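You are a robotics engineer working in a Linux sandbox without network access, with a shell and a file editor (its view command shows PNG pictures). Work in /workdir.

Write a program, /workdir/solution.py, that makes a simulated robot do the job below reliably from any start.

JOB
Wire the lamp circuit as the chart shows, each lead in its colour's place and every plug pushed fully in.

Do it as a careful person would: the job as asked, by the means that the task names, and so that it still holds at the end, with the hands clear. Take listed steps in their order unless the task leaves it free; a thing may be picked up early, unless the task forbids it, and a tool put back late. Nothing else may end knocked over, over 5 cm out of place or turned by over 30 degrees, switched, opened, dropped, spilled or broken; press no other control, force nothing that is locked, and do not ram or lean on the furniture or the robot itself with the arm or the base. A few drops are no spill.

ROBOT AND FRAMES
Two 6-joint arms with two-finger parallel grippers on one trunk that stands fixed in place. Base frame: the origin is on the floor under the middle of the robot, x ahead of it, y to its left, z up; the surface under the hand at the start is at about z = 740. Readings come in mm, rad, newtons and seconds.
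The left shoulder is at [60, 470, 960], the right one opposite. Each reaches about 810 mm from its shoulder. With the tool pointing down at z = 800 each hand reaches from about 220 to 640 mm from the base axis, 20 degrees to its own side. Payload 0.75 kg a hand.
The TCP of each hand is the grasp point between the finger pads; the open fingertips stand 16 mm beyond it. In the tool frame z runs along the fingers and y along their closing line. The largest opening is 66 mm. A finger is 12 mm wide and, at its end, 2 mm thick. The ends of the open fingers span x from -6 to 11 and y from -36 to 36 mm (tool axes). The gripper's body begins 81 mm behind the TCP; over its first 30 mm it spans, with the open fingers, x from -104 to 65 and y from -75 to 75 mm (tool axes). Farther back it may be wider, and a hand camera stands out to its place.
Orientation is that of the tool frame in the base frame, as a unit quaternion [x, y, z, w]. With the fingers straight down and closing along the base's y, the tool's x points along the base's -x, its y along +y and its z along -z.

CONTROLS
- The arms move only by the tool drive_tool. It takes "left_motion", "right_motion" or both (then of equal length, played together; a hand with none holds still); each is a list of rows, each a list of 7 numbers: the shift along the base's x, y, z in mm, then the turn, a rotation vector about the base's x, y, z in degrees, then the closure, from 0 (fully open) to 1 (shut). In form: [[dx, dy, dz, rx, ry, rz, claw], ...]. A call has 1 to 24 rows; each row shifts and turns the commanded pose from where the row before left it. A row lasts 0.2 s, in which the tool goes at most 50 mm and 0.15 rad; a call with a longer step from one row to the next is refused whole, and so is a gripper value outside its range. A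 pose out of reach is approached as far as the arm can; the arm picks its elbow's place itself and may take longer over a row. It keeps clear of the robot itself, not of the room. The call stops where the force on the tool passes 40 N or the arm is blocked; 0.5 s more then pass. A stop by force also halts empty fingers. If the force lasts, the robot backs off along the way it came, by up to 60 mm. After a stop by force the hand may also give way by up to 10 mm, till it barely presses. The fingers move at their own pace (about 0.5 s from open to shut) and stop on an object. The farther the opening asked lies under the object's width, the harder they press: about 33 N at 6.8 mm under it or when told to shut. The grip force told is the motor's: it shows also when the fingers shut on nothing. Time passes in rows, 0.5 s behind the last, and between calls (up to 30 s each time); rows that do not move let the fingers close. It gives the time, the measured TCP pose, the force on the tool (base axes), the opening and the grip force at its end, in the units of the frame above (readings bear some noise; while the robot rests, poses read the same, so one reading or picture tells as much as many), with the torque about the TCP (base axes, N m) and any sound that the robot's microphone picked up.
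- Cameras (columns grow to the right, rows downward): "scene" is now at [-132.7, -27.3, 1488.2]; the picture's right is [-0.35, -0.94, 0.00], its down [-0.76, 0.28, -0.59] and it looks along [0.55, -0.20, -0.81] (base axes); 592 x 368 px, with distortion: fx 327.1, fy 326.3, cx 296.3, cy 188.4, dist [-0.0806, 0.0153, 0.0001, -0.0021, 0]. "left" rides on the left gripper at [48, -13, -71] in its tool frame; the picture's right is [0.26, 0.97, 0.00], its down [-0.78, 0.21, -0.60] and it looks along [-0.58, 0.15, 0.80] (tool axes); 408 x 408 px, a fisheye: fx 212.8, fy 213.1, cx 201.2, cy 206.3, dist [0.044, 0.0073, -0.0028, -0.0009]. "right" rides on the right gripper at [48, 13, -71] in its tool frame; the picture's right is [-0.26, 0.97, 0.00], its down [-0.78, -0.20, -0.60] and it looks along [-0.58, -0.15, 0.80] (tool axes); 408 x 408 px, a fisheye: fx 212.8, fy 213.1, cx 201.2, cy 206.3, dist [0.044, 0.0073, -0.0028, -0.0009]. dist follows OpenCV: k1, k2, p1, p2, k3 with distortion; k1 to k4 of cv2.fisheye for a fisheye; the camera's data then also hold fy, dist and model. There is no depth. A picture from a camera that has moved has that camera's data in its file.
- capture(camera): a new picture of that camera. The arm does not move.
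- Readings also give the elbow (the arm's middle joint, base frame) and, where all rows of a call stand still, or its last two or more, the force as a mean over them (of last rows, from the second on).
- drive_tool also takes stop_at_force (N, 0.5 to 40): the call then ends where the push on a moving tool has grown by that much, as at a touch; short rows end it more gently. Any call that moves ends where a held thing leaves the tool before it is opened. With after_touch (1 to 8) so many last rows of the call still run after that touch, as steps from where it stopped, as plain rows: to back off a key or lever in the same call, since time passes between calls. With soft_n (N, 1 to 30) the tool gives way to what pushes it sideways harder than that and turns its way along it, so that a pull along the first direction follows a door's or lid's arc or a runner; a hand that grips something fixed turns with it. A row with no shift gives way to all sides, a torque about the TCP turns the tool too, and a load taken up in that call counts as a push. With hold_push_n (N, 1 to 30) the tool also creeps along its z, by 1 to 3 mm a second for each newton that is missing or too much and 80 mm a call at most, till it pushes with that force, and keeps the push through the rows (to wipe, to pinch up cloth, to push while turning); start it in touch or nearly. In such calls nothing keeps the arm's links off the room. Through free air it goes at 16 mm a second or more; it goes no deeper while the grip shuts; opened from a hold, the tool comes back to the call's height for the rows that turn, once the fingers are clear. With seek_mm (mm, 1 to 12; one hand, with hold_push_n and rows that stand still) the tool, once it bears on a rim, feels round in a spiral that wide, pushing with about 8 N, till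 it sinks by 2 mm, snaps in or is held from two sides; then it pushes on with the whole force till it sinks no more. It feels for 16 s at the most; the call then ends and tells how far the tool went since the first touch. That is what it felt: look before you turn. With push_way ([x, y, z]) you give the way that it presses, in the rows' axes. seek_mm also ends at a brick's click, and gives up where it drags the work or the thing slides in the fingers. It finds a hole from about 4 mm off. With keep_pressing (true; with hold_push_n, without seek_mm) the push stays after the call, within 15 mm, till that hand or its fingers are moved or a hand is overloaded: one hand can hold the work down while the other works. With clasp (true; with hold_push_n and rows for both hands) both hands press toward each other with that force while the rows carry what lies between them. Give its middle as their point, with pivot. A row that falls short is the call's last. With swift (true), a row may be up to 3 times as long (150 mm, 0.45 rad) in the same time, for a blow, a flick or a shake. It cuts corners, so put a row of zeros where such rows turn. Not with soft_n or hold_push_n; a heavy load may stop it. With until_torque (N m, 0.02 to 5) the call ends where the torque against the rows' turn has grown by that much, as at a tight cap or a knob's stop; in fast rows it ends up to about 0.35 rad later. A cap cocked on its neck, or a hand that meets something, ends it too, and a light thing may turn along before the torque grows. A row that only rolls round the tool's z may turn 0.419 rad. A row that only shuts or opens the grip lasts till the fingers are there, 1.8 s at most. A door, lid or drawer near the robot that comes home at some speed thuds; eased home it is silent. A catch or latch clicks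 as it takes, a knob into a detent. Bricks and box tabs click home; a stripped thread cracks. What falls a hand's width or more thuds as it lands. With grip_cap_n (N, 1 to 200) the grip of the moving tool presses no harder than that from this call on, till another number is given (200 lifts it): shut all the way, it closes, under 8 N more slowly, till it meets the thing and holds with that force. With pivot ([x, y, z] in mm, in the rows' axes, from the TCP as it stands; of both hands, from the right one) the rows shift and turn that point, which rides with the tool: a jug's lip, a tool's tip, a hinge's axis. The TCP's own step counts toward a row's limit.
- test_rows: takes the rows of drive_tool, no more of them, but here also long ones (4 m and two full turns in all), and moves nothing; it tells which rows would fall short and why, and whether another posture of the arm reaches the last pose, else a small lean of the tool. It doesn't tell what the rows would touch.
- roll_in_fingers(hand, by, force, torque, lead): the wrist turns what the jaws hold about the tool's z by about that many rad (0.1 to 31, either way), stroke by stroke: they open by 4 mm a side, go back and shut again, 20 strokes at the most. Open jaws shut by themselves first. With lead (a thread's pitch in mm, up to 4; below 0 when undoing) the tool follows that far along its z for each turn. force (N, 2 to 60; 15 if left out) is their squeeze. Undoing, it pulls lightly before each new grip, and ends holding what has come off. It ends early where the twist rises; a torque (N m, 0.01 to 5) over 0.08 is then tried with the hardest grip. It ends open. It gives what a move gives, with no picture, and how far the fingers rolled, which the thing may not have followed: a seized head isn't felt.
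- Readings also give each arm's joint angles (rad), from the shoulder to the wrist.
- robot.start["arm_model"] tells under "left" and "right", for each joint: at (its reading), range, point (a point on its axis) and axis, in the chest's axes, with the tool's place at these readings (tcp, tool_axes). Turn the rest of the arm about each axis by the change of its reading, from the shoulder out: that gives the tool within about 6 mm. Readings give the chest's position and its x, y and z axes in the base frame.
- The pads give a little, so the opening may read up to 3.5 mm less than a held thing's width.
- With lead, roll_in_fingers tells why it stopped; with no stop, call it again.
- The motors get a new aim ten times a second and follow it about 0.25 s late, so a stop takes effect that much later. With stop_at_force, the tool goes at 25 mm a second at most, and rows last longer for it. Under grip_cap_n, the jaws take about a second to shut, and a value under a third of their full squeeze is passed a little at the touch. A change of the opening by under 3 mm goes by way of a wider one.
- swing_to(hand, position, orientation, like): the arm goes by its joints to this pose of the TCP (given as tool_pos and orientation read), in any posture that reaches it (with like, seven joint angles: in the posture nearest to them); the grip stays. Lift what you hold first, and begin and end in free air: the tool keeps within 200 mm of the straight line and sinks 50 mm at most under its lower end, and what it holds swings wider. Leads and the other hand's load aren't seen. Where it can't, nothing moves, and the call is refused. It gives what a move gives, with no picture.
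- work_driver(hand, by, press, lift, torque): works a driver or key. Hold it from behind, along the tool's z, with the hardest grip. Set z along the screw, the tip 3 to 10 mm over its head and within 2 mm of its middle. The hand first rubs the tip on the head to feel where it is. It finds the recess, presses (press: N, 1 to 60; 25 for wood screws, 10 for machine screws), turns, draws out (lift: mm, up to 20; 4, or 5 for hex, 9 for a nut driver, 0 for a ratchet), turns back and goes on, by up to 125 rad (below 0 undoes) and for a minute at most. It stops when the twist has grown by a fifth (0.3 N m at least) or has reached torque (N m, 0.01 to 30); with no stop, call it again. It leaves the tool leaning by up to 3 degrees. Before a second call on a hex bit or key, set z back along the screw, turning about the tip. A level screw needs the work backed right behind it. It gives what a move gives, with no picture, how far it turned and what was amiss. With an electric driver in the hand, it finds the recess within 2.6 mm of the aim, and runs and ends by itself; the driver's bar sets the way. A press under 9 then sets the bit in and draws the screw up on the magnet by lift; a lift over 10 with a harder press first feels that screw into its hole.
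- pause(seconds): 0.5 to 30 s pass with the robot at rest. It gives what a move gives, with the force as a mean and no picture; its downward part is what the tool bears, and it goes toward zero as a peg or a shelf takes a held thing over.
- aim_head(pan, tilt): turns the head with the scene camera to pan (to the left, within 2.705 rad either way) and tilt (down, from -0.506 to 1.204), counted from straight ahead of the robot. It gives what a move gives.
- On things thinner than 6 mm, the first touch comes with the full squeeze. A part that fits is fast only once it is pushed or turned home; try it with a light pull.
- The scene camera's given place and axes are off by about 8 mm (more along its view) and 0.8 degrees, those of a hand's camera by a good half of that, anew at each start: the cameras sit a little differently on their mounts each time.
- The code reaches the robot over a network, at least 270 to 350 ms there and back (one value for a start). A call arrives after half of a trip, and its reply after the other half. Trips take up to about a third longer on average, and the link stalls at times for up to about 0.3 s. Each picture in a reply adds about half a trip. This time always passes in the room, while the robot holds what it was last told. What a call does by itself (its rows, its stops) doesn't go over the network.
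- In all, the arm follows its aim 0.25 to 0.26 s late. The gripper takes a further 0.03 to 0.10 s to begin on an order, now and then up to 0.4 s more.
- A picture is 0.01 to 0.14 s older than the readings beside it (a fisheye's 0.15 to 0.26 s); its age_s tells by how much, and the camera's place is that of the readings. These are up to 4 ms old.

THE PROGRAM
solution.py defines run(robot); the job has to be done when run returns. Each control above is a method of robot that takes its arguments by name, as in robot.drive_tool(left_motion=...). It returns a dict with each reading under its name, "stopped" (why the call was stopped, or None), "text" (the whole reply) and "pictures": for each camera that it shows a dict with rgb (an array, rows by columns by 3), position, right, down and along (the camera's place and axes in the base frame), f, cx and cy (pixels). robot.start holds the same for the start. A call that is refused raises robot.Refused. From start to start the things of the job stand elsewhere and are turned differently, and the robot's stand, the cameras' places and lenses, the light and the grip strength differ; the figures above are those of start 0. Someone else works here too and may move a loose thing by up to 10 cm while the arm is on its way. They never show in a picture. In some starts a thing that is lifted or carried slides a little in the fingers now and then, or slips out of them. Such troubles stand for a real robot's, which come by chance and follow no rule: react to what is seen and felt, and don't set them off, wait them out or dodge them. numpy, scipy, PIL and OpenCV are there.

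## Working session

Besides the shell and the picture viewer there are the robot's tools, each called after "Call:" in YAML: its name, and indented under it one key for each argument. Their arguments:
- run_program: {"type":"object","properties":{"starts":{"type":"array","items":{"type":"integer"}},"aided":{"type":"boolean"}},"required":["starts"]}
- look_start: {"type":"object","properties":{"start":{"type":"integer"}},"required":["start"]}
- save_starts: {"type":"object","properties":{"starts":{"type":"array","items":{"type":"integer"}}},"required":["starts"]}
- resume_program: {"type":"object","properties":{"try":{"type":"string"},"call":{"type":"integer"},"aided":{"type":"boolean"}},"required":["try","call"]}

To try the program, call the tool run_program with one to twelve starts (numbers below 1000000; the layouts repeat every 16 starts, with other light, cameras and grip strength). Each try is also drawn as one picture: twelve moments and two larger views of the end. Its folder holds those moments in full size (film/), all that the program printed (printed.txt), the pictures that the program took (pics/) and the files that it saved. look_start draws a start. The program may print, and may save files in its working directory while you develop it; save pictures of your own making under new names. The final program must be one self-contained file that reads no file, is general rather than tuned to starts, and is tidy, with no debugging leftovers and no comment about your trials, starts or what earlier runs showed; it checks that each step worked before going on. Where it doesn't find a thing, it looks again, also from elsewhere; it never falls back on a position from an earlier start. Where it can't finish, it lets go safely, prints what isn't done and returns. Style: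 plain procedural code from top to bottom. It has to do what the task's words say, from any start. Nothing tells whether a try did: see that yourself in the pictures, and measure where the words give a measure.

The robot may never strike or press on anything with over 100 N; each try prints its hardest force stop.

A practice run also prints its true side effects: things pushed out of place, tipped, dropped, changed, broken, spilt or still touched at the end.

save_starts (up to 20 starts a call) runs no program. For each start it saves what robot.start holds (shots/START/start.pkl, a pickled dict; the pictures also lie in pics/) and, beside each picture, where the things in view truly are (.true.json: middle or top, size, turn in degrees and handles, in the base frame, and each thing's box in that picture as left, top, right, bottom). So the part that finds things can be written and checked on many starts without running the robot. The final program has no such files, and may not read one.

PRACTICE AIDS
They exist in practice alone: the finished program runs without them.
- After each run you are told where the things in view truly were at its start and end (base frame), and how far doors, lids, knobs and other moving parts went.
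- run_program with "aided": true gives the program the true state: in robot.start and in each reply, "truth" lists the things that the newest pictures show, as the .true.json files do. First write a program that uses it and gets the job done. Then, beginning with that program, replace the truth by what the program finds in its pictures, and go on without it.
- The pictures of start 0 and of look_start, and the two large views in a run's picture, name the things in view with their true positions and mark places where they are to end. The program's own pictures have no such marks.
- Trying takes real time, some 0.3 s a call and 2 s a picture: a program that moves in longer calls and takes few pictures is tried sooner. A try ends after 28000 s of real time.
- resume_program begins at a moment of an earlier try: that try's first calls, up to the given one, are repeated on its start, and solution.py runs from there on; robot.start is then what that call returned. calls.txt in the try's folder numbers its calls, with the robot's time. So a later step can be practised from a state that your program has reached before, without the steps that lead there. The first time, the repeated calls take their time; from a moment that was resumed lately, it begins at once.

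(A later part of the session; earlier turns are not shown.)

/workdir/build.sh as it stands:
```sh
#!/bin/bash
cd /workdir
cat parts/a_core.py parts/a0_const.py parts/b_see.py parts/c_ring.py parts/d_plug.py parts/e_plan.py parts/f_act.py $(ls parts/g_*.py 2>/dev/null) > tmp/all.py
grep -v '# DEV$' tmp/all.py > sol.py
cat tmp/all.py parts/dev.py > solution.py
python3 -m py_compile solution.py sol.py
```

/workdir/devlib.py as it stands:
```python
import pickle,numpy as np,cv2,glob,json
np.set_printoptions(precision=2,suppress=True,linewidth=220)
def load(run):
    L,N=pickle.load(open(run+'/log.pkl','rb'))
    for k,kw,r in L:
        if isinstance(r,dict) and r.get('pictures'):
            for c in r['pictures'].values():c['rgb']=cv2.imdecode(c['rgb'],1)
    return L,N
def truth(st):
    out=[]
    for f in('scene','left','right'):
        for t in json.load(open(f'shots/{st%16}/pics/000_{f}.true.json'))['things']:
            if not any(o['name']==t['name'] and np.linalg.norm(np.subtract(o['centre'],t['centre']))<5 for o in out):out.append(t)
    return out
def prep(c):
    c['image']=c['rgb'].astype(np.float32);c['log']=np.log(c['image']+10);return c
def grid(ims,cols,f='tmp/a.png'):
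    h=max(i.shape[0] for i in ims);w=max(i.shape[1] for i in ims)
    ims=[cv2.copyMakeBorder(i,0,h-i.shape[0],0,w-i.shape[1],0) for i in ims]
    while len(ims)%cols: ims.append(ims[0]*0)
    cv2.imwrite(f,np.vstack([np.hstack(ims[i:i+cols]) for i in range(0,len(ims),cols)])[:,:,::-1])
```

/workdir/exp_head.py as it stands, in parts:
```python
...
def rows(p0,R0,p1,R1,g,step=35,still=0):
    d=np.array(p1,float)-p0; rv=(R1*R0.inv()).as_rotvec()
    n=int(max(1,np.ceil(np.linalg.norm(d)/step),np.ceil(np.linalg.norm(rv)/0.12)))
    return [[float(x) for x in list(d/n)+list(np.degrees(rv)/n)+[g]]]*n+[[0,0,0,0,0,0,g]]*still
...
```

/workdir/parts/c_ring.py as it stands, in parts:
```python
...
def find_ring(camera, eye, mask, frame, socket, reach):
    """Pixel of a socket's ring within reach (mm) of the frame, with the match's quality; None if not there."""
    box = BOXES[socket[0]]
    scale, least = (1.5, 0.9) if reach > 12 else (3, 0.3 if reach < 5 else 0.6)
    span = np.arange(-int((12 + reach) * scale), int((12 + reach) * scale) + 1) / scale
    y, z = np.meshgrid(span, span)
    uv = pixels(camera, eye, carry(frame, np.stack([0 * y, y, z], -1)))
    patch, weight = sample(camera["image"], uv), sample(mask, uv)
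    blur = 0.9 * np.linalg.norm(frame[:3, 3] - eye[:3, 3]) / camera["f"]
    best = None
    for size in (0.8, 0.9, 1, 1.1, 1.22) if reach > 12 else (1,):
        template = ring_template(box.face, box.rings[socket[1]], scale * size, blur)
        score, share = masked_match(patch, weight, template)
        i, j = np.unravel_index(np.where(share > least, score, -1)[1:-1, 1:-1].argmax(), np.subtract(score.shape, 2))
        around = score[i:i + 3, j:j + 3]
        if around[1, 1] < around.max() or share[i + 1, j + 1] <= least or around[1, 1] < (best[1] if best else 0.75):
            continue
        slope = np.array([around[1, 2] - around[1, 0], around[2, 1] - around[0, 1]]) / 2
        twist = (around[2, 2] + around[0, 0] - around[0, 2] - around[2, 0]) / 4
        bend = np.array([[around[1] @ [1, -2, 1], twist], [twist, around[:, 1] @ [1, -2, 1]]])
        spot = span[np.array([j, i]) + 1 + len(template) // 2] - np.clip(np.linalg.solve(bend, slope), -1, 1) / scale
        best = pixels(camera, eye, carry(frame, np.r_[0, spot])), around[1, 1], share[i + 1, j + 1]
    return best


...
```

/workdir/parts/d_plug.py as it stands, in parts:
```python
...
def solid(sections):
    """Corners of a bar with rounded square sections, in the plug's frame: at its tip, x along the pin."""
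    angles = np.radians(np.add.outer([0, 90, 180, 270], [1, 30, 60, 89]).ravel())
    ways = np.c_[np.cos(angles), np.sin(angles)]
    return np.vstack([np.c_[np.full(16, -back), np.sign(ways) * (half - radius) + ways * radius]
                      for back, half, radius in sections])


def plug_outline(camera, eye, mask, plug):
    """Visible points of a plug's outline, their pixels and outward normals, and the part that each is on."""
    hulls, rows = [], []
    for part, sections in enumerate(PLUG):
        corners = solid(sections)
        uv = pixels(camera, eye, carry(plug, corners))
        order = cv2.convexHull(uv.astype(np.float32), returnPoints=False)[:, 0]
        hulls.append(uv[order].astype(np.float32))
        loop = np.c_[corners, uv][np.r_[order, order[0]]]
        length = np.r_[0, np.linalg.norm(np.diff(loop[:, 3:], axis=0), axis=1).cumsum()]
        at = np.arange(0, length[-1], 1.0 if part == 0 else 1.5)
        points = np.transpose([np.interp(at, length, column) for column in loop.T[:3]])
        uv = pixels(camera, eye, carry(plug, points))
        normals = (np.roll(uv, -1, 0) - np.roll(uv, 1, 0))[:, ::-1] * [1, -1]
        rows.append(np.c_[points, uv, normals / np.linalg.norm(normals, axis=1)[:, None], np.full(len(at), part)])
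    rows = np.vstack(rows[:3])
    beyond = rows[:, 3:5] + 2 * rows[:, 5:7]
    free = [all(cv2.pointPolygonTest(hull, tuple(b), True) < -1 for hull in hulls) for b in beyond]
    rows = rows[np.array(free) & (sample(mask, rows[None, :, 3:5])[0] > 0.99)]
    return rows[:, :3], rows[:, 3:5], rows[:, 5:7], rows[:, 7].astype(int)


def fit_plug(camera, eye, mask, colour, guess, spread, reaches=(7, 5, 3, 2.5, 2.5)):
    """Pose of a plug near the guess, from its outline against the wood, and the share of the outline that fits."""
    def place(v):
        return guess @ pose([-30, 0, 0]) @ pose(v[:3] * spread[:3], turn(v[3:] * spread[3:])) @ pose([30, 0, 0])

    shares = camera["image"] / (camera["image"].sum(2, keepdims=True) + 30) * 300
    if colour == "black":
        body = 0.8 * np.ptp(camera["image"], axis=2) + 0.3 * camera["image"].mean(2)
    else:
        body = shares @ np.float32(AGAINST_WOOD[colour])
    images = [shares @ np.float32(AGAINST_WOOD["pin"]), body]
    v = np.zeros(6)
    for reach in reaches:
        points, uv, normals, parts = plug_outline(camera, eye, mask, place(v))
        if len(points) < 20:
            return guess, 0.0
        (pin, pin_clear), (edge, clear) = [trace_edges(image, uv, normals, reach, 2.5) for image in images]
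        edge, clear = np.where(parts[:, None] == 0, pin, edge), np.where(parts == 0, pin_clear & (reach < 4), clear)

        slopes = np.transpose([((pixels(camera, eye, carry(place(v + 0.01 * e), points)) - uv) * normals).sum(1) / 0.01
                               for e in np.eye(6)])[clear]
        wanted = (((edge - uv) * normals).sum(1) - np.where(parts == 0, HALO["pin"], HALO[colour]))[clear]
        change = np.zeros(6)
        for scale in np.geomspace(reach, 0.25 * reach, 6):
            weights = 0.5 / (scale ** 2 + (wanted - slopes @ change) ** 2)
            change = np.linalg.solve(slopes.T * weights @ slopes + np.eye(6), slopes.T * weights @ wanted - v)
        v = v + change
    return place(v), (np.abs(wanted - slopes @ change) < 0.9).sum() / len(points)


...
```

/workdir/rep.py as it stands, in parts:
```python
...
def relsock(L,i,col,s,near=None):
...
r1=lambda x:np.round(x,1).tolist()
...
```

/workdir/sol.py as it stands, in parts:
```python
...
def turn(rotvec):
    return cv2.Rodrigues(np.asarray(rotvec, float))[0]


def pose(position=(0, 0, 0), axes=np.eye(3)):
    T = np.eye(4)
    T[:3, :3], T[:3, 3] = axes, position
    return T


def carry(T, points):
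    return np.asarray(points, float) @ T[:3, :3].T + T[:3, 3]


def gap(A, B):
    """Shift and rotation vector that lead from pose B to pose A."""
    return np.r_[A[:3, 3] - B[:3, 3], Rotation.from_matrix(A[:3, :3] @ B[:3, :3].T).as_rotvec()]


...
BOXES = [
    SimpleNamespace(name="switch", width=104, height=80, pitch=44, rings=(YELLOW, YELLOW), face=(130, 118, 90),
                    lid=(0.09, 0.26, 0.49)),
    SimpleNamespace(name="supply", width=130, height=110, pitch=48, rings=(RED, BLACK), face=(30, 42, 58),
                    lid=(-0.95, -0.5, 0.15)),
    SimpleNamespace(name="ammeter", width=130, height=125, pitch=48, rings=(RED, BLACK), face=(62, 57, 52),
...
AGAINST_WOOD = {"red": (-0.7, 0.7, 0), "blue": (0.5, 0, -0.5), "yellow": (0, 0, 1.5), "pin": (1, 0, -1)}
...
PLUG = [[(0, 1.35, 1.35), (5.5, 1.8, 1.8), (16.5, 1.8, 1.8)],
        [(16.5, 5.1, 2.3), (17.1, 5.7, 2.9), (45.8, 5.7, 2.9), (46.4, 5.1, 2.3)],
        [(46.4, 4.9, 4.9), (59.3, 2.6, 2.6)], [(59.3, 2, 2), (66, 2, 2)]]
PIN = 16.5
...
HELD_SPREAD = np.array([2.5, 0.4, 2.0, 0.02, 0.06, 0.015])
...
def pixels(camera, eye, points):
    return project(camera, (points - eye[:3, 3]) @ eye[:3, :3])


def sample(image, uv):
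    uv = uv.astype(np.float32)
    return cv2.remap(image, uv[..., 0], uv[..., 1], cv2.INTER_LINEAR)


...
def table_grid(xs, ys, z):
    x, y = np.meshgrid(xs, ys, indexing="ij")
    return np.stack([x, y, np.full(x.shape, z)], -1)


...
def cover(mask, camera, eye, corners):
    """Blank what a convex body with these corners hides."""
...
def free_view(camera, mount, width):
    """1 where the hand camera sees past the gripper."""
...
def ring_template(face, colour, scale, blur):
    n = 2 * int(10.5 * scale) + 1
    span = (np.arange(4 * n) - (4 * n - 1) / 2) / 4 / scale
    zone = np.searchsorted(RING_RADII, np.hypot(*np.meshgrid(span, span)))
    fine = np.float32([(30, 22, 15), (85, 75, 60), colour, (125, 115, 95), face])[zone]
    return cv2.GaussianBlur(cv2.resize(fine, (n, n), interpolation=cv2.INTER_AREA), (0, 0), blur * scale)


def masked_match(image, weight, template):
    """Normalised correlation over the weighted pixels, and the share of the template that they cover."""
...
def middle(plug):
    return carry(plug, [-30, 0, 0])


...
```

View /workdir/tmp/a.png

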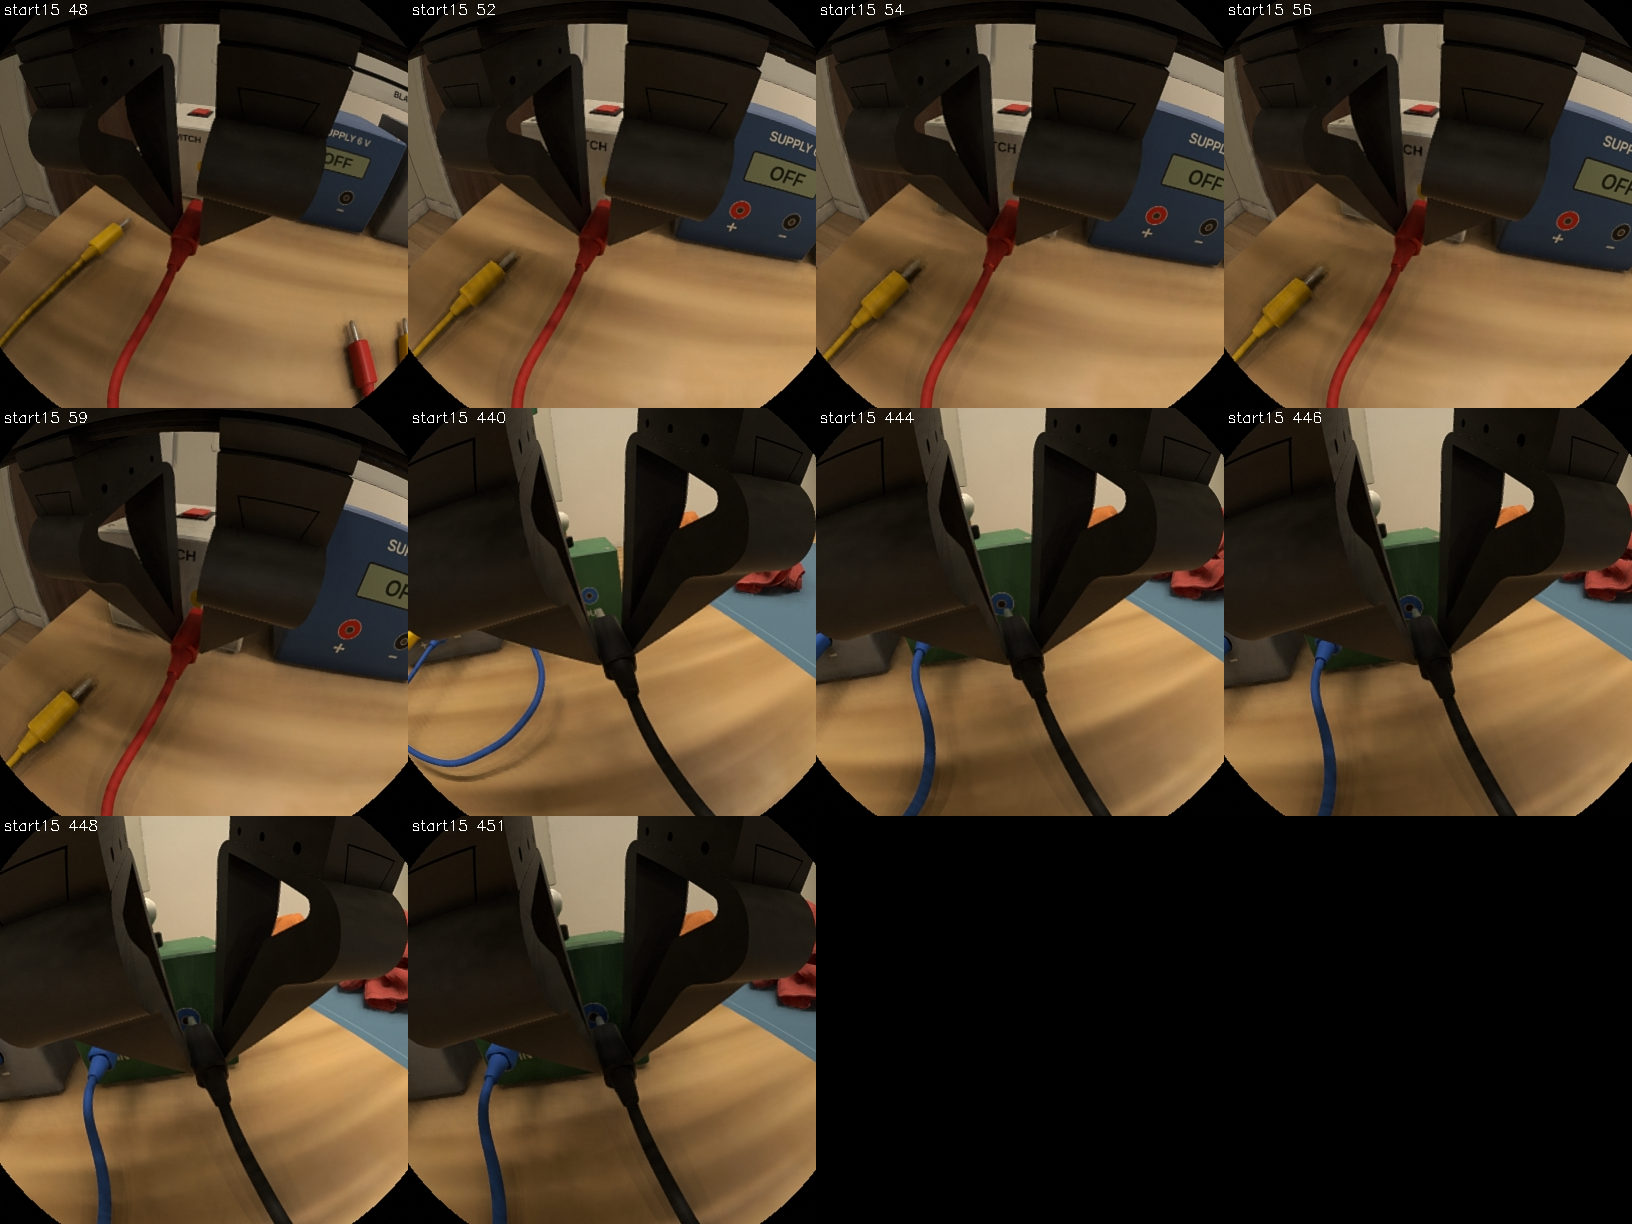

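```bash
cd /workdir; python3 - <<'E'
import re
s=open('parts/d_plug.py').read()
s=s.replace('''def plug_outline(camera, eye, mask, plug):''','''def plug_outline(camera, eye, mask, plug, with_pin):''')
s=s.replace("rows = np.vstack(rows[:3])","rows = np.vstack(rows[0 if with_pin else 1:3])")
s=s.replace("guess, spread, reaches=(7, 5, 3, 2.5, 2.5)):","guess, spread, with_pin=True):")
s=s.replace("    for reach in reaches:\n        points, uv, normals, parts = plug_outline(camera, eye, mask, place(v))","    for reach in (7, 5, 3, 2.5, 2.5):\n        points, uv, normals, parts = plug_outline(camera, eye, mask, place(v), with_pin)")
open('parts/d_plug.py','w').write(s)
s=open('parts/c_ring.py').read()
s=s.replace("(3, 0.3 if reach < 5 else 0.6)","(3, 0.25 if reach < 6 else 0.6)")
open('parts/c_ring.py','w').write(s)
E
./build.sh; cat > an18.py <<'E'
from rep import *
import time
def gapof(cam,eye,mask,plug,s):
    free=mask.copy()
    for sec in PLUG[1:]: cover(free,cam,eye,carry(plug,solid(sec)[::2]))
    free=cv2.erode(free,np.ones((3,3),np.uint8))
    ring=find_ring(cam,eye,free,plug@pose([-PIN+2,0,0]),s,5.9)
    if ring is None:return None
    g=np.arange(-5,14,0.1);d=np.linalg.norm(pixels(cam,eye,carry(plug,np.c_[g-PIN,0*g,0*g]))-ring[0],axis=1)
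    return round(g[d.argmin()],1),round(d.min(),1),round(float(ring[1]),2),round(float(ring[2]),2)
ims=[]
for run in sys.argv[1:]:
    L,N=load('runs/'+run);n=-1;print(run);looks=[]
    for i,t,k in N:
        if t=='plan':n+=1;col,s,arm=k['colour'],k['socket'],k['arm']
        if t=='look':looks.append((i,k))
        if t=='result' and k['result']=='in':
            (i0,a),(i1,b)=looks[-2:]
            guess=a['tool']@a['held'];h=np.arctan2(guess[1,0],guess[0,0]);m=middle(guess)-3*guess[:3,0]
            guess=pose([m[0],m[1],782],turn([0,0,h]))@pose([30,0,0])
            cam=prep(L[i1][2]['pictures'][arm]);mask=free_view(cam,b['mount'],b['width'])
            best=max([fit_plug(cam,b['eye'],mask,col,guess@pose([dx,0,0]),np.array([4,3,1.0,0.15,0.02,0.1]),False) for dx in(-5,0,5)],key=lambda f:f[1])
            p=best[0]
            print(' ',n,col[:3],s,'%.2f'%best[1],r1((np.linalg.inv(guess)@p)[:3,3]),'h %.0f'%np.degrees(np.arctan2(p[1,0],p[0,0])),gapof(cam,b['eye'],mask,p,s),relsock(L,i,col,s)[9:])
E
python3 an18.py 014_start{5,0,15,1,6,14}
```

```text
014_start5
  0 red (0, 1) 0.98 [0.7, 1.3, -1.6] h -0 None [17.5  0.   0. ] yaw 0 box [550.0, 301.0, 0.0]
  1 red (1, 0) 0.84 [0.4, 0.8, 0.2] h -1 None [17.5  0.   0. ] yaw 0 box [550.0, 155.0, 0.0]
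  2 blu (2, 1) 0.80 [1.2, -0.3, -0.5] h -0 None [16.5  0.   0. ] yaw 0 box [551.0, 0.0, 0.0]
  3 blu (3, 0) 0.78 [1.7, -0.5, -0.5] h -1 None [16.5  0.   0. ] yaw 0 box [551.0, -139.0, 0.0]
  4 yel (0, 0) 0.67 [-0.6, 0.7, -1.3] h -1 None [16.5  0.   0. ] yaw 0 box [551.0, 301.0, 0.0]
  5 bla (3, 1) 0.84 [2.0, -1.2, -2.1] h -1 (np.float64(0.2), np.float64(0.1), 0.89, 0.37) [16.5  0.   0. ] yaw 0 box [551.0, -139.0, 0.0]
  6 bla (1, 1) 0.51 [1.2, 1.4, -0.1] h -0 None [16.5  0.   0. ] yaw 0 box [551.0, 155.0, 0.0]
  7 yel (2, 0) 0.81 [-0.0, 2.9, -1.0] h -1 None [16.5  0.   0. ] yaw 0 box [551.0, 0.0, 0.0]
014_start0
  0 red (0, 1) 0.92 [0.0, 0.7, -1.8] h -0 None [17.5  0.   0. ] yaw 0 box [500.0, 197.0, 0.0]
  1 red (1, 0) 0.85 [0.8, -1.2, 0.6] h -4 None [16.6  0.5  0. ] yaw 1 box [496.0, 56.0, -4.0]
  2 blu (2, 1) 0.91 [1.8, 0.7, -0.4] h -1 None [16.5  0.   0. ] yaw 0 box [501.0, -100.0, 0.0]
  3 blu (3, 0) 0.90 [1.4, 0.1, -0.1] h 0 (np.float64(-1.1), np.float64(0.5), 0.89, 0.3) [16.5  0.   0. ] yaw 0 box [501.0, -242.0, 0.0]
  4 yel (0, 0) 0.55 [-1.3, 2.1, -1.0] h 2 None [16.5  0.   0. ] yaw 0 box [501.0, 197.0, 0.0]
  5 bla (3, 1) 0.99 [2.0, 0.6, -2.3] h -0 (np.float64(0.4), np.float64(0.3), 0.78, 0.39) [16.5  0.   0. ] yaw 0 box [501.0, -242.0, 0.0]
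  6 yel (2, 0) 0.67 [1.7, 1.7, 1.0] h -1 (np.float64(0.6), np.float64(0.5), 0.75, 0.4) [10.5  0.  -1. ] yaw 0 box [501.0, -100.0, 0.0]
014_start15
  1 red (1, 0) 0.85 [1.6, -1.2, -0.6] h -1 None [17.5  1.   0. ] yaw 0 box [500.0, 5.0, 0.0]
  3 blu (2, 1) 0.88 [-1.0, -0.1, -0.9] h -1 None [16.5 -0.5  0. ] yaw -1 box [501.0, -149.0, 0.0]
  4 yel (2, 0) 0.72 [0.3, -1.8, -1.8] h -2 None [16.5 -0.5  0. ] yaw -1 box [501.0, -149.0, 0.0]
  6 red (0, 1) 1.00 [2.2, 1.7, -1.1] h 1 None [17.5  0.   0. ] yaw 0 box [500.0, 147.0, 0.0]
  7 yel (0, 0) 0.64 [1.7, 0.5, -1.1] h 0 None [16.5  0.   0. ] yaw 0 box [501.0, 147.0, 0.0]
  8 blu (3, 0) 0.84 [0.7, -2.6, -0.6] h -5 (np.float64(-1.2), np.float64(0.1), 0.88, 0.28) [16.8  0.   0. ] yaw 1 box [495.0, -298.0, -6.0]
  10 bla (1, 1) 0.45 [1.6, -2.4, -0.5] h -0 None [14.5  0.   0. ] yaw 0 box [500.0, 5.0, 0.0]
  11 bla (3, 1) 0.91 [1.4, -0.5, -1.8] h -0 (np.float64(-0.3), np.float64(0.2), 0.83, 0.33) [16.5  1.   0. ] yaw 0 box [501.0, -303.0, 0.0]
014_start1
  0 red (0, 1) 0.99 [-0.0, -0.8, -2.2] h 6 None [17.7 -0.6  0. ] yaw 0 box [545.0, 303.0, 6.0]
  2 blu (2, 1) 0.86 [1.1, -1.3, -1.5] h 0 (np.float64(-1.3), np.float64(1.3), 0.78, 0.33) [16.5  0.   0. ] yaw 0 box [551.0, 3.0, 0.0]
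  3 blu (3, 0) 0.82 [1.3, -1.8, -0.5] h -2 None [17.2  0.2  0. ] yaw 0 box [548.0, -141.0, -3.0]
  4 yel (0, 0) 0.80 [-1.1, -1.2, -0.0] h 2 None [11.5  0.   0. ] yaw 0 box [551.0, 307.0, 0.0]
  5 bla (3, 1) 0.97 [1.4, -2.7, -2.5] h -1 (np.float64(1.0), np.float64(0.2), 0.83, 0.4) [16.5 -0.5  0. ] yaw -1 box [551.0, -142.0, 0.0]
  6 red (1, 0) 0.81 [1.0, -0.6, 0.3] h 0 (np.float64(-1.6), np.float64(0.2), 0.86, 0.27) [17.5  0.   0. ] yaw 0 box [550.0, 155.0, 0.0]
  7 bla (1, 1) 0.57 [0.9, -0.3, 0.3] h 1 (np.float64(-1.4), np.float64(0.3), 0.82, 0.31) [16.5  0.   0. ] yaw 0 box [551.0, 155.0, 0.0]
  9 yel (2, 0) 0.61 [-1.5, -1.1, -0.8] h 0 None [16.5  0.   0. ] yaw 0 box [551.0, 3.0, 0.0]
014_start6
  0 red (0, 1) 0.99 [0.5, 0.7, -1.6] h 7 None [16.4  0.2  0. ] yaw -1 box [595.0, 194.0, 7.0]
  2 blu (3, 0) 0.81 [1.8, -1.0, -0.0] h -1 (np.float64(-1.1), np.float64(1.1), 0.91, 0.3) [17.1  0.3  0. ] yaw 1 box [599.0, -241.0, -1.0]
  3 yel (0, 0) 0.61 [-1.3, 0.9, -1.7] h 3 None [16.5 -0.5  0. ] yaw 1 box [601.0, 200.0, 0.0]
  4 blu (2, 1) 0.89 [0.3, -0.6, -1.9] h -0 (np.float64(-1.4), np.float64(0.9), 0.78, 0.32) [16.1  0.3  0. ] yaw 0 box [600.0, -95.0, 1.0]
  5 bla (3, 1) 0.87 [0.8, -0.0, -1.4] h -1 None [16.5  1.   0. ] yaw 0 box [601.0, -242.0, 0.0]
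  6 red (1, 0) 0.82 [1.7, -0.3, 0.7] h -0 None [17.5  0.   0. ] yaw 0 box [600.0, 55.0, 0.0]
  7 bla (1, 1) 0.84 [1.3, 0.7, -1.1] h -0 None [16.5  0.   0. ] yaw 0 box [601.0, 55.0, 0.0]
  9 yel (2, 0) 0.66 [3.6, -1.1, -1.2] h 1 None [16.5  0.5  0. ] yaw 1 box [601.0, -95.0, 0.0]
014_start14
  0 red (0, 1) 0.98 [1.1, -0.4, -1.5] h -0 None [16.5 -0.5  0. ] yaw -1 box [551.0, 147.0, 0.0]
  1 red (1, 0) 0.84 [2.2, -2.1, 0.3] h -0 None [17.5  0.   0. ] yaw 0 box [550.0, 5.0, 0.0]
  2 blu (2, 1) 0.97 [1.0, 1.4, -0.5] h 2 (np.float64(6.0), np.float64(0.1), 0.92, 0.64) [10.1 -0.4 -1. ] yaw -1 box [547.0, -147.0, 3.0]
  3 blu (3, 0) 0.93 [0.7, -0.2, -0.6] h -1 (np.float64(-1.1), np.float64(1.1), 0.92, 0.28) [17.5  1.   0. ] yaw 0 box [550.0, -292.0, 0.0]
  4 yel (0, 0) 0.65 [-0.2, -0.1, -1.6] h 3 None [16.5  0.   0. ] yaw 0 box [551.0, 147.0, 0.0]
  5 bla (3, 1) 0.97 [1.0, 0.5, -2.7] h -1 (np.float64(0.8), np.float64(0.1), 0.85, 0.41) [16.5  0.   0. ] yaw 0 box [551.0, -292.0, 0.0]
  6 yel (2, 0) 0.72 [0.5, 0.4, -1.3] h 1 None [16.5  0.   0. ] yaw 0 box [551.0, -145.0, 0.0]
  7 bla (1, 1) 0.72 [2.2, 1.2, -0.3] h 0 None [17.5  0.   0. ] yaw 0 box [550.0, 5.0, 0.0]
```

```bash
cd /workdir; cat > an19.py <<'E'
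from rep import *
for run in sys.argv[1:]:
    L,N=load('runs/'+run);n=-1;print(run);out=None
    for i,t,k in N:
        if t=='plan':n+=1;col,s,arm=k['colour'],k['socket'],k['arm']
        if t=='held':out=['%d %s %.2f:'%(n,col[:3],k['share'])]
        if t=='look' and out is not None and k['held'] is not None:
            cam=prep(L[i][2]['pictures'][arm]);mask=free_view(cam,k['mount'],k['width'])
            p,sh=fit_plug(cam,k['mount'],mask,col,k['held'],HELD_SPREAD);d=np.linalg.inv(k['held'])@p
            px=pixels(cam,k['mount'],p[:3,3])-pixels(cam,k['mount'],k['held'][:3,3])
            out.append('%s%.2f(%.1f %.1f %.0f|%.0f)'%('*' if s in k['seen'] else '',sh,d[0,3],d[2,3],gap(d,np.eye(4))[4]*57.3,np.linalg.norm(px)))
        if t=='poke':print('  ',' '.join(out),k['went_in']);out=None
E
python3 an19.py 014_start{0,1,14}
```

```text
014_start0
   0 red 0.82: 0.83(0.6 0.2 -2|1) 0.89(0.6 0.1 -2|1) *0.84(0.7 0.4 -3|1) *0.81(0.2 0.5 -2|1) 0.62(-0.1 1.6 -3|2) True
   1 red 0.59: *0.64(0.3 0.5 -2|1) *0.71(-0.2 0.5 -0|1) *0.77(-0.1 0.4 -1|1) *0.67(-0.2 0.7 -1|1) False
   1 red 0.58: *0.63(0.0 -0.0 -1|1) *0.71(-0.4 -0.0 0|1) *0.69(-0.5 0.0 0|1) *0.67(-0.3 0.5 -1|2) 0.44(-0.8 1.8 -2|2) True
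   2 blu 0.74: *0.78(0.3 0.5 -1|1) *0.78(0.3 0.8 -2|1) *0.78(-0.1 0.8 -1|1) *0.69(-0.4 1.2 -1|1) 0.57(-0.3 2.3 -3|3) True
   3 blu 0.82: *0.67(0.2 0.6 -2|1) *0.59(-0.5 0.8 -0|1) *0.66(-0.8 0.6 1|1) *0.62(-0.8 0.4 0|0) False
   3 blu 0.69: *0.64(0.0 0.6 -1|1) *0.60(0.4 1.0 -3|2) *0.62(-0.5 0.3 0|0) *0.61(-0.8 0.0 1|1) False
   3 blu 0.77: *0.69(0.2 0.6 -2|1) *0.63(0.3 0.9 -2|2) *0.62(-0.6 -0.0 1|1) *0.63(-1.0 -0.1 2|1) 0.52(-0.9 1.8 -2|2) True
   4 yel 0.60: 0.70(1.0 -0.8 -2|0) 0.66(1.1 -0.3 -1|1) 0.72(1.1 -0.1 -3|1) 0.67(1.0 -0.1 -3|1) 0.46(0.6 0.8 -1|2) True
   5 bla 0.86: *0.82(0.4 -0.1 -1|0) *0.71(0.9 1.0 -5|3) *0.71(0.6 -0.2 -1|1) *0.74(0.5 -0.3 -1|1) False
   5 bla 0.90: *0.85(0.3 -0.1 -1|0) *0.71(0.6 0.2 -2|1) *0.68(0.6 -0.1 -2|1) *0.76(0.6 -0.5 -1|1) 0.53(0.3 0.6 -2|2) True
   6 yel 0.61: *0.72(-0.1 1.0 -2|1) *0.59(-0.7 -0.9 2|2) *0.64(0.1 -1.2 2|2) *0.57(0.2 -0.8 1|1) False
   6 yel 0.86: *0.58(-0.7 2.3 -3|3) *0.59(0.7 -0.5 -1|1) *0.69(0.6 -0.4 -1|1) *0.70(1.2 -1.0 -1|1) 0.69(0.7 -2.8 3|3) True
014_start1
   0 red 0.98: *0.88(0.7 0.1 -3|1) *0.78(0.7 -0.1 -2|1) *0.80(0.9 -0.0 -3|1) *0.73(0.8 0.0 -3|1) 0.62(0.3 -0.2 -1|2) True
   2 blu 0.81: *0.84(0.8 0.3 -2|1) 0.84(0.7 0.2 -2|1) 0.77(0.3 0.2 -1|1) 0.78(0.2 0.3 -1|1) 0.73(-0.2 1.7 -2|3) True
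   3 blu 0.73: 0.71(0.4 0.3 -1|1) *0.73(-0.1 -0.0 -0|1) 0.70(-0.2 -0.2 0|1) 0.63(-0.3 -0.2 1|2) 0.74(0.2 1.6 -3|3) True
   4 yel 0.82: *0.66(1.0 -2.2 1|2) *0.74(1.2 -1.4 -1|0) *0.76(1.3 -0.7 -3|0) *0.78(1.4 -1.0 -2|0) 0.57(0.8 -2.4 1|2) True
   5 bla 0.82: 0.82(0.5 -0.0 -1|1) 0.74(0.5 -0.5 -0|1) 0.70(0.4 -0.9 0|1) 0.73(0.4 0.8 -2|2) 0.69(0.7 0.2 -1|1) True
   6 red 0.65: *0.66(0.8 0.6 -3|2) *0.77(0.4 1.0 -3|2) *0.66(0.7 1.2 -4|2) *0.62(0.8 1.9 -5|3) 0.54(-0.1 1.8 -2|3) True
   7 bla 0.72: *0.73(0.3 0.0 -1|0) *0.67(-0.0 0.4 -0|1) *0.66(-0.4 0.4 0|0) *0.70(-0.4 0.3 0|0) 0.42(0.8 1.7 -2|3) True
   9 yel 0.61: *0.70(-0.3 1.1 -3|1) *0.64(-0.8 0.9 -1|1) *0.63(-0.9 1.2 -2|1) *0.61(0.3 -1.7 -1|2) 0.42(-0.2 1.1 -2|1) True
014_start14
   0 red 0.90: *0.96(0.5 0.4 -2|1) *0.86(0.4 1.2 -3|2) *0.84(0.2 1.1 -3|2) *0.78(0.6 1.8 -5|3) 0.66(0.0 2.4 -4|4) True
   1 red 0.60: *0.69(-0.0 0.6 -0|1) *0.76(-0.2 0.9 -1|1) *0.71(0.1 0.5 -1|1) *0.71(-0.4 0.6 -0|1) False
   1 red 0.59: *0.73(0.2 -0.5 -0|1) *0.79(-0.1 0.0 -0|0) *0.79(-0.1 -0.0 -0|1) *0.73(0.6 0.9 -3|2) False
   1 red 0.71: *0.71(0.5 0.9 -2|2) *0.81(0.6 1.2 -3|2) *0.77(0.9 1.3 -4|3) *0.75(0.5 0.8 -2|2) 0.59(0.0 2.1 -3|3) True
   2 blu 0.74: *0.69(-0.0 1.7 -5|2) *0.69(0.0 2.4 -7|3) *0.71(-0.4 3.8 -9|5) *0.68(-0.6 3.5 -8|4) 0.56(-0.8 1.4 -1|1) True
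   3 blu 0.67: *0.77(0.7 1.5 -4|3) *0.68(0.6 1.6 -4|3) *0.68(-0.0 1.2 -2|2) *0.63(0.2 1.5 -3|2) 0.49(-0.4 4.4 -5|6) True
   4 yel 0.85: 0.74(0.5 -0.2 -2|0) 0.71(0.5 -0.3 -1|0) 0.79(0.7 -0.1 -2|1) 0.72(0.8 -0.3 -2|1) 0.40(0.2 1.9 -1|3) True
   5 bla 0.94: *0.85(0.4 -0.1 -1|0) *0.69(0.3 -0.3 -0|0) *0.70(0.6 -0.2 -2|1) *0.61(0.7 -0.1 -2|1) 0.61(0.5 0.5 -3|1) True
   6 yel 0.64: *0.65(1.3 1.3 -4|3) *0.66(0.7 -0.1 -0|1) *0.69(0.6 0.2 -0|1) *0.62(1.5 1.5 -5|4) 0.60(0.0 0.7 0|2) True
   7 bla 0.61: *0.68(1.2 -0.4 -3|1) *0.70(1.0 -0.0 -3|1) *0.64(0.9 -0.3 -2|1) *0.67(0.8 -0.5 -1|1) False
   7 bla 0.65: *0.67(0.8 -0.1 -1|1) *0.71(0.9 0.3 -2|1) *0.73(1.0 0.1 -2|1) *0.78(0.8 0.1 -1|1) 0.53(0.3 2.2 -3|4) True
```

```bash
cd /workdir; cat > an18.py <<'E'
from rep import *
import time
def gapof(cam,eye,mask,plug,s):
    free=mask.copy()
    for sec in PLUG[1:]: cover(free,cam,eye,carry(plug,solid(sec)[::2]))
    free=cv2.erode(free,np.ones((3,3),np.uint8))
    scale=3;span=np.arange(-34,35)/scale;y,z=np.meshgrid(span,span);box=BOXES[s[0]]
    tp=ring_template(box.face,box.rings[s[1]],scale,0.9*140/cam['f']);out=[]
    G=np.arange(-3,10.1,0.5)
    for g in G:
        uv=pixels(cam,eye,carry(plug,np.stack([0*y+g-PIN,y,z],-1)))
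        sc,sh=masked_match(sample(cam['image'],uv),sample(free,uv),tp)
        out.append(sc[3].max())
    out=np.array(out)
    return float(G[out.argmax()]),round(float(out.max()),2),round(float(out[G<=1.5].max()),2),round(float(out[G>=3].max()),2)
ims=[]
for run in sys.argv[1:]:
    L,N=load('runs/'+run);n=-1;print(run);looks=[]
    for i,t,k in N:
        if t=='plan':n+=1;col,s,arm=k['colour'],k['socket'],k['arm']
        if t=='look':looks.append((i,k))
        if t=='result' and k['result']=='in':
            (i0,a),(i1,b)=looks[-2:]
            guess=a['tool']@a['held'];h=np.arctan2(guess[1,0],guess[0,0]);m=middle(guess)-3*guess[:3,0]
            guess=pose([m[0],m[1],782],turn([0,0,h]))@pose([30,0,0])
            cam=prep(L[i1][2]['pictures'][arm]);mask=free_view(cam,b['mount'],b['width'])
            best=max([fit_plug(cam,b['eye'],mask,col,guess@pose([dx,0,0]),np.array([4,3,1.0,0.15,0.02,0.1]),False) for dx in(-5,0,5)],key=lambda f:f[1])
            p=best[0];G=gapof(cam,b['eye'],mask,p,s);tr_=relsock(L,i,col,s)[10:14]
            print(' ',n,col[:3],s,'%.2f'%best[1],G,tr_,end=';')
            c=pixels(cam,b['eye'],carry(p,[-30,0,0])).astype(int);x0,y0=c[0]-25,c[1]-38
            im=cv2.resize(np.clip(cam['image'][y0:y0+76,x0:x0+50]*1.5,0,255).astype(np.uint8),None,fx=3,fy=3,interpolation=cv2.INTER_CUBIC)
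            for u in plug_outline(cam,b['eye'],mask,p,False)[1][::3]:cv2.circle(im,tuple(((u-[x0,y0])*3+1).astype(int)),0,(0,255,0),-1)
            im=np.ascontiguousarray(im[::-1,::-1]);cv2.putText(im,'%s %s'%(tr_,G[0]),(2,220),0,0.5,(255,255,255),1);ims.append(im)
grid(ims,12)
E
python3 an18.py 014_start{5,0,15,1,6,14}
```

```text
014_start5
  0 red (0, 1) 0.98 (-0.5, 0.68, 0.68, 0.29) 17.5;  1 red (1, 0) 0.84 (-2.0, 0.86, 0.86, 0.19) 17.5;  2 blu (2, 1) 0.80 (-1.5, 0.68, 0.68, 0.33) 16.5;  3 blu (3, 0) 0.78 (-1.5, 0.91, 0.91, 0.11) 16.5;  4 yel (0, 0) 0.67 (-3.0, 0.65, 0.65, 0.2) 16.5;  5 bla (3, 1) 0.84 (0.0, 0.91, 0.91, 0.35) 16.5;  6 bla (1, 1) 0.51 (-1.5, 0.64, 0.64, 0.26) 16.5;  7 yel (2, 0) 0.81 (-2.5, 0.62, 0.62, 0.08) 16.5;014_start0
  0 red (0, 1) 0.92 (-1.0, 0.49, 0.49, 0.26) 17.5;  1 red (1, 0) 0.85 (-2.0, 0.88, 0.88, 0.12) 16.6;  2 blu (2, 1) 0.91 (-1.5, 0.67, 0.67, 0.2) 16.5;  3 blu (3, 0) 0.90 (-1.5, 0.9, 0.9, 0.11) 16.5;  4 yel (0, 0) 0.55 (-1.0, 0.65, 0.65, 0.34) 16.5;  5 bla (3, 1) 0.99 (0.5, 0.81, 0.81, 0.23) 16.5;  6 yel (2, 0) 0.67 (0.5, 0.77, 0.77, 0.36) 10.5;014_start15
  1 red (1, 0) 0.85 (-2.0, 0.89, 0.89, 0.18) 17.5;  3 blu (2, 1) 0.88 (-1.0, 0.68, 0.68, 0.23) 16.5;  4 yel (2, 0) 0.72 (-1.0, 0.53, 0.53, 0.07) 16.5;  6 red (0, 1) 1.00 (-1.0, 0.64, 0.64, 0.25) 17.5;  7 yel (0, 0) 0.64 (-3.0, 0.54, 0.54, 0.35) 16.5;  8 blu (3, 0) 0.84 (-1.5, 0.9, 0.9, 0.08) 16.8;  10 bla (1, 1) 0.45 (-3.0, 0.21, 0.21, 0.18) 14.5;  11 bla (3, 1) 0.91 (-0.5, 0.88, 0.88, 0.12) 16.5;014_start1
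  0 red (0, 1) 0.99 (0.0, 0.65, 0.65, 0.33) 17.7;  2 blu (2, 1) 0.86 (-1.5, 0.75, 0.75, 0.25) 16.5;  3 blu (3, 0) 0.82 (-1.5, 0.84, 0.84, 0.14) 17.2;  4 yel (0, 0) 0.80 (2.0, 0.75, 0.73, 0.69) 11.5;  5 bla (3, 1) 0.97 (1.0, 0.85, 0.85, 0.53) 16.5;  6 red (1, 0) 0.81 (-1.5, 0.83, 0.83, 0.12) 17.5;  7 bla (1, 1) 0.57 (-1.5, 0.76, 0.76, 0.13) 16.5;  9 yel (2, 0) 0.61 (-1.5, 0.63, 0.63, 0.19) 16.5;014_start6
  0 red (0, 1) 0.99 (-0.5, 0.61, 0.61, 0.3) 16.4;  2 blu (3, 0) 0.81 (-1.5, 0.9, 0.9, 0.18) 17.1;  3 yel (0, 0) 0.61 (-0.5, 0.68, 0.68, 0.39) 16.5;  4 blu (2, 1) 0.89 (-1.5, 0.71, 0.71, 0.22) 16.1;  5 bla (3, 1) 0.87 (-1.0, 0.86, 0.86, 0.14) 16.5;  6 red (1, 0) 0.82 (-2.0, 0.85, 0.85, 0.1) 17.5;  7 bla (1, 1) 0.84 (-2.5, 0.55, 0.55, 0.36) 16.5;  9 yel (2, 0) 0.66 (-1.5, 0.19, 0.19, 0.01) 16.5;014_start14
  0 red (0, 1) 0.98 (-0.5, 0.68, 0.68, 0.38) 16.5;  1 red (1, 0) 0.84 (-1.5, 0.88, 0.88, 0.11) 17.5;  2 blu (2, 1) 0.97 (6.5, 0.91, 0.03, 0.91) 10.1;  3 blu (3, 0) 0.93 (-1.5, 0.93, 0.93, 0.07) 17.5;  4 yel (0, 0) 0.65 (-1.0, 0.74, 0.74, 0.31) 16.5;  5 bla (3, 1) 0.97 (0.5, 0.86, 0.86, 0.35) 16.5;  6 yel (2, 0) 0.72 (-2.0, 0.71, 0.71, 0.06) 16.5;  7 bla (1, 1) 0.72 (-1.5, 0.64, 0.64, 0.24) 17.5;
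```

View /workdir/tmp/a.png

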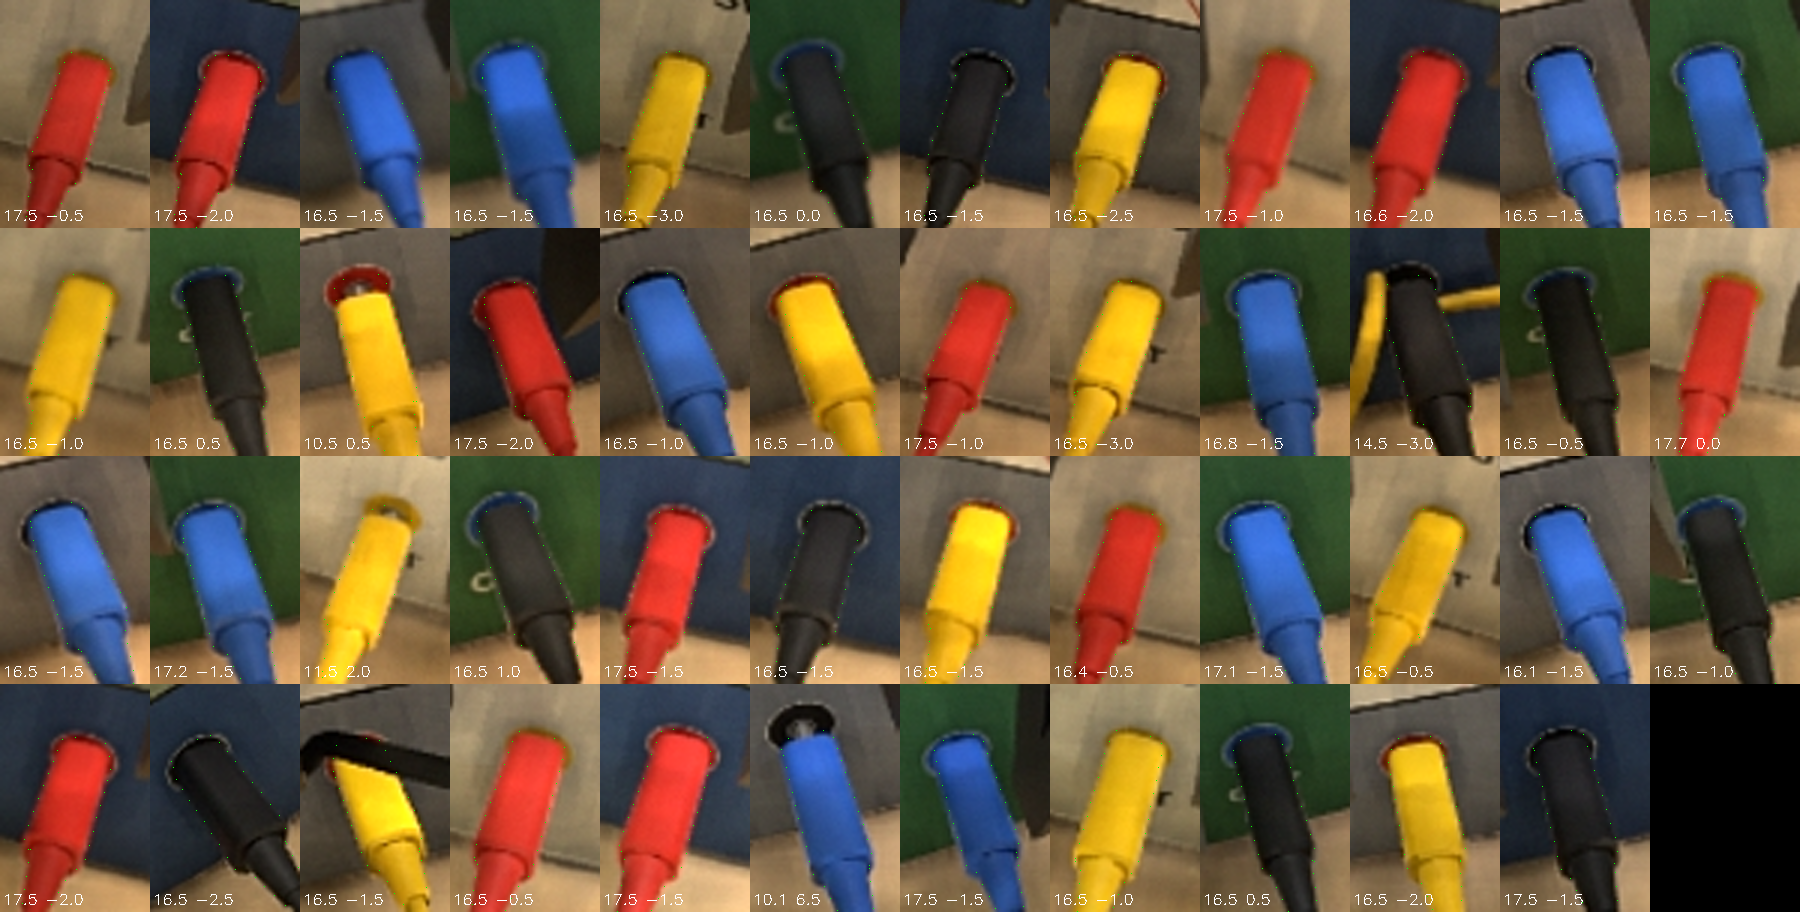

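```bash
cd /workdir; python3 - <<'E'
s=open('parts/d_plug.py').read()
old=s[s.index('    shares = camera["image"] / (camera'):s.index('    v = np.zeros(6)\n    for reach in (7')]
new='''    images = [against_wood(camera, "pin"), against_wood(camera, colour) if with_pin else unlike(camera, eye, guess)]
'''
s=s.replace(old,new)
s=s.replace('''def fit_plug(''','''def against_wood(camera, colour):
    """A picture that rises from a part of this colour to the wood around it."""
    image = camera["image"]
    if colour == "black":
        return 0.8 * np.ptp(image, axis=2) + 0.3 * image.mean(2)
    return image / (image.sum(2, keepdims=True) + 30) * 300 @ np.float32(AGAINST_WOOD[colour])


def unlike(camera, eye, plug):
    """A picture that rises from the colour of this plug's body to any other."""
    body = sample(camera["log"], pixels(camera, eye, carry(plug, table_grid(np.arange(-38, -23), [-2, 0, 2], 3))))
    d = camera["log"] - np.median(body, (0, 1))
    return 50 * np.tanh(np.linalg.norm(d - 0.6 * d.mean(2, keepdims=True), axis=2) / 0.6)


def fit_plug(''')
open('parts/d_plug.py','w').write(s)
E
./build.sh;python3 an18.py 014_start{5,0,15,1,6,14}
```

```text
014_start5
  0 red (0, 1) 0.88 (0.0, 0.7, 0.7, 0.33) 17.5;  1 red (1, 0) 0.85 (0.0, 0.89, 0.89, 0.38) 17.5;  2 blu (2, 1) 0.73 (-2.5, 0.61, 0.61, 0.22) 16.5;  3 blu (3, 0) 0.76 (-2.0, 0.88, 0.88, 0.05) 16.5;  4 yel (0, 0) 0.45 (-3.0, 0.15, 0.15, -0.01) 16.5;  5 bla (3, 1) 0.73 (1.5, 0.88, 0.88, 0.67) 16.5;  6 bla (1, 1) 0.44 (-3.0, 0.64, 0.64, 0.08) 16.5;  7 yel (2, 0) 0.48 (-3.0, 0.2, 0.2, 0.05) 16.5;014_start0
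  0 red (0, 1) 0.82 (-3.0, 0.51, 0.51, 0.17) 17.5;  1 red (1, 0) 0.85 (-0.5, 0.89, 0.89, 0.25) 16.6;  2 blu (2, 1) 0.87 (-2.0, 0.58, 0.58, 0.18) 16.5;  3 blu (3, 0) 0.83 (-1.0, 0.89, 0.89, 0.09) 16.5;  4 yel (0, 0) 0.45 (-3.0, 0.48, 0.48, -0.06) 16.5;  5 bla (3, 1) 0.73 (-3.0, 0.85, 0.85, 0.02) 16.5;  6 yel (2, 0) 0.58 (-0.5, 0.77, 0.77, 0.24) 10.5;014_start15
  1 red (1, 0) 0.71 (-1.0, 0.88, 0.88, 0.19) 17.5;  3 blu (2, 1) 0.78 (-1.0, 0.66, 0.66, 0.19) 16.5;  4 yel (2, 0) 0.70 (-2.0, 0.56, 0.56, 0.05) 16.5;  6 red (0, 1) 0.93 (0.0, 0.68, 0.68, 0.39) 17.5;  7 yel (0, 0) 0.41 (-3.0, 0.29, 0.29, 0.15) 16.5;  8 blu (3, 0) 0.78 (-1.5, 0.89, 0.89, 0.06) 16.8;  10 bla (1, 1) 0.56 (-3.0, 0.31, 0.31, 0.27) 14.5;  11 bla (3, 1) 0.68 (-3.0, 0.44, 0.44, 0.08) 16.5;014_start1
  0 red (0, 1) 0.81 (-0.5, 0.61, 0.61, 0.32) 17.7;  2 blu (2, 1) 0.74 (-3.0, 0.55, 0.55, 0.09) 16.5;  3 blu (3, 0) 0.77 (-2.0, 0.9, 0.9, 0.12) 17.2;  4 yel (0, 0) 0.27 (-3.0, 0.59, 0.59, 0.1) 11.5;  5 bla (3, 1) 0.53 (0.5, 0.86, 0.86, 0.47) 16.5;  6 red (1, 0) 0.89 (-0.5, 0.86, 0.86, 0.29) 17.5;  7 bla (1, 1) 0.63 (-2.5, 0.77, 0.77, 0.17) 16.5;  9 yel (2, 0) 0.49 (-3.0, 0.4, 0.4, 0.04) 16.5;014_start6
  0 red (0, 1) 0.89 (0.5, 0.67, 0.67, 0.46) 16.4;  2 blu (3, 0) 0.82 (-0.5, 0.89, 0.89, 0.26) 17.1;  3 yel (0, 0) 0.34 (7.0, 0.13, 0.1, 0.13) 16.5;  4 blu (2, 1) 0.71 (-3.0, 0.65, 0.65, 0.22) 16.1;  5 bla (3, 1) 0.75 (-3.0, 0.73, 0.73, 0.06) 16.5;  6 red (1, 0) 0.95 (-0.5, 0.88, 0.88, 0.28) 17.5;  7 bla (1, 1) 0.59 (-3.0, 0.31, 0.31, 0.25) 16.5;  9 yel (2, 0) 0.41 (-3.0, 0.08, 0.08, 0.03) 16.5;014_start14
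  0 red (0, 1) 0.89 (0.0, 0.7, 0.7, 0.4) 16.5;  1 red (1, 0) 0.84 (-1.0, 0.9, 0.9, 0.14) 17.5;  2 blu (2, 1) 0.83 (7.0, 0.88, 0.01, 0.88) 10.1;  3 blu (3, 0) 0.80 (-3.0, 0.89, 0.89, 0.08) 17.5;  4 yel (0, 0) 0.63 (6.5, 0.11, 0.07, 0.11) 16.5;  5 bla (3, 1) 0.61 (-3.0, 0.77, 0.77, 0.07) 16.5;  6 yel (2, 0) 0.57 (0.0, 0.16, 0.16, 0.1) 16.5;  7 bla (1, 1) 0.47 (-1.5, 0.72, 0.72, 0.23) 17.5;
```

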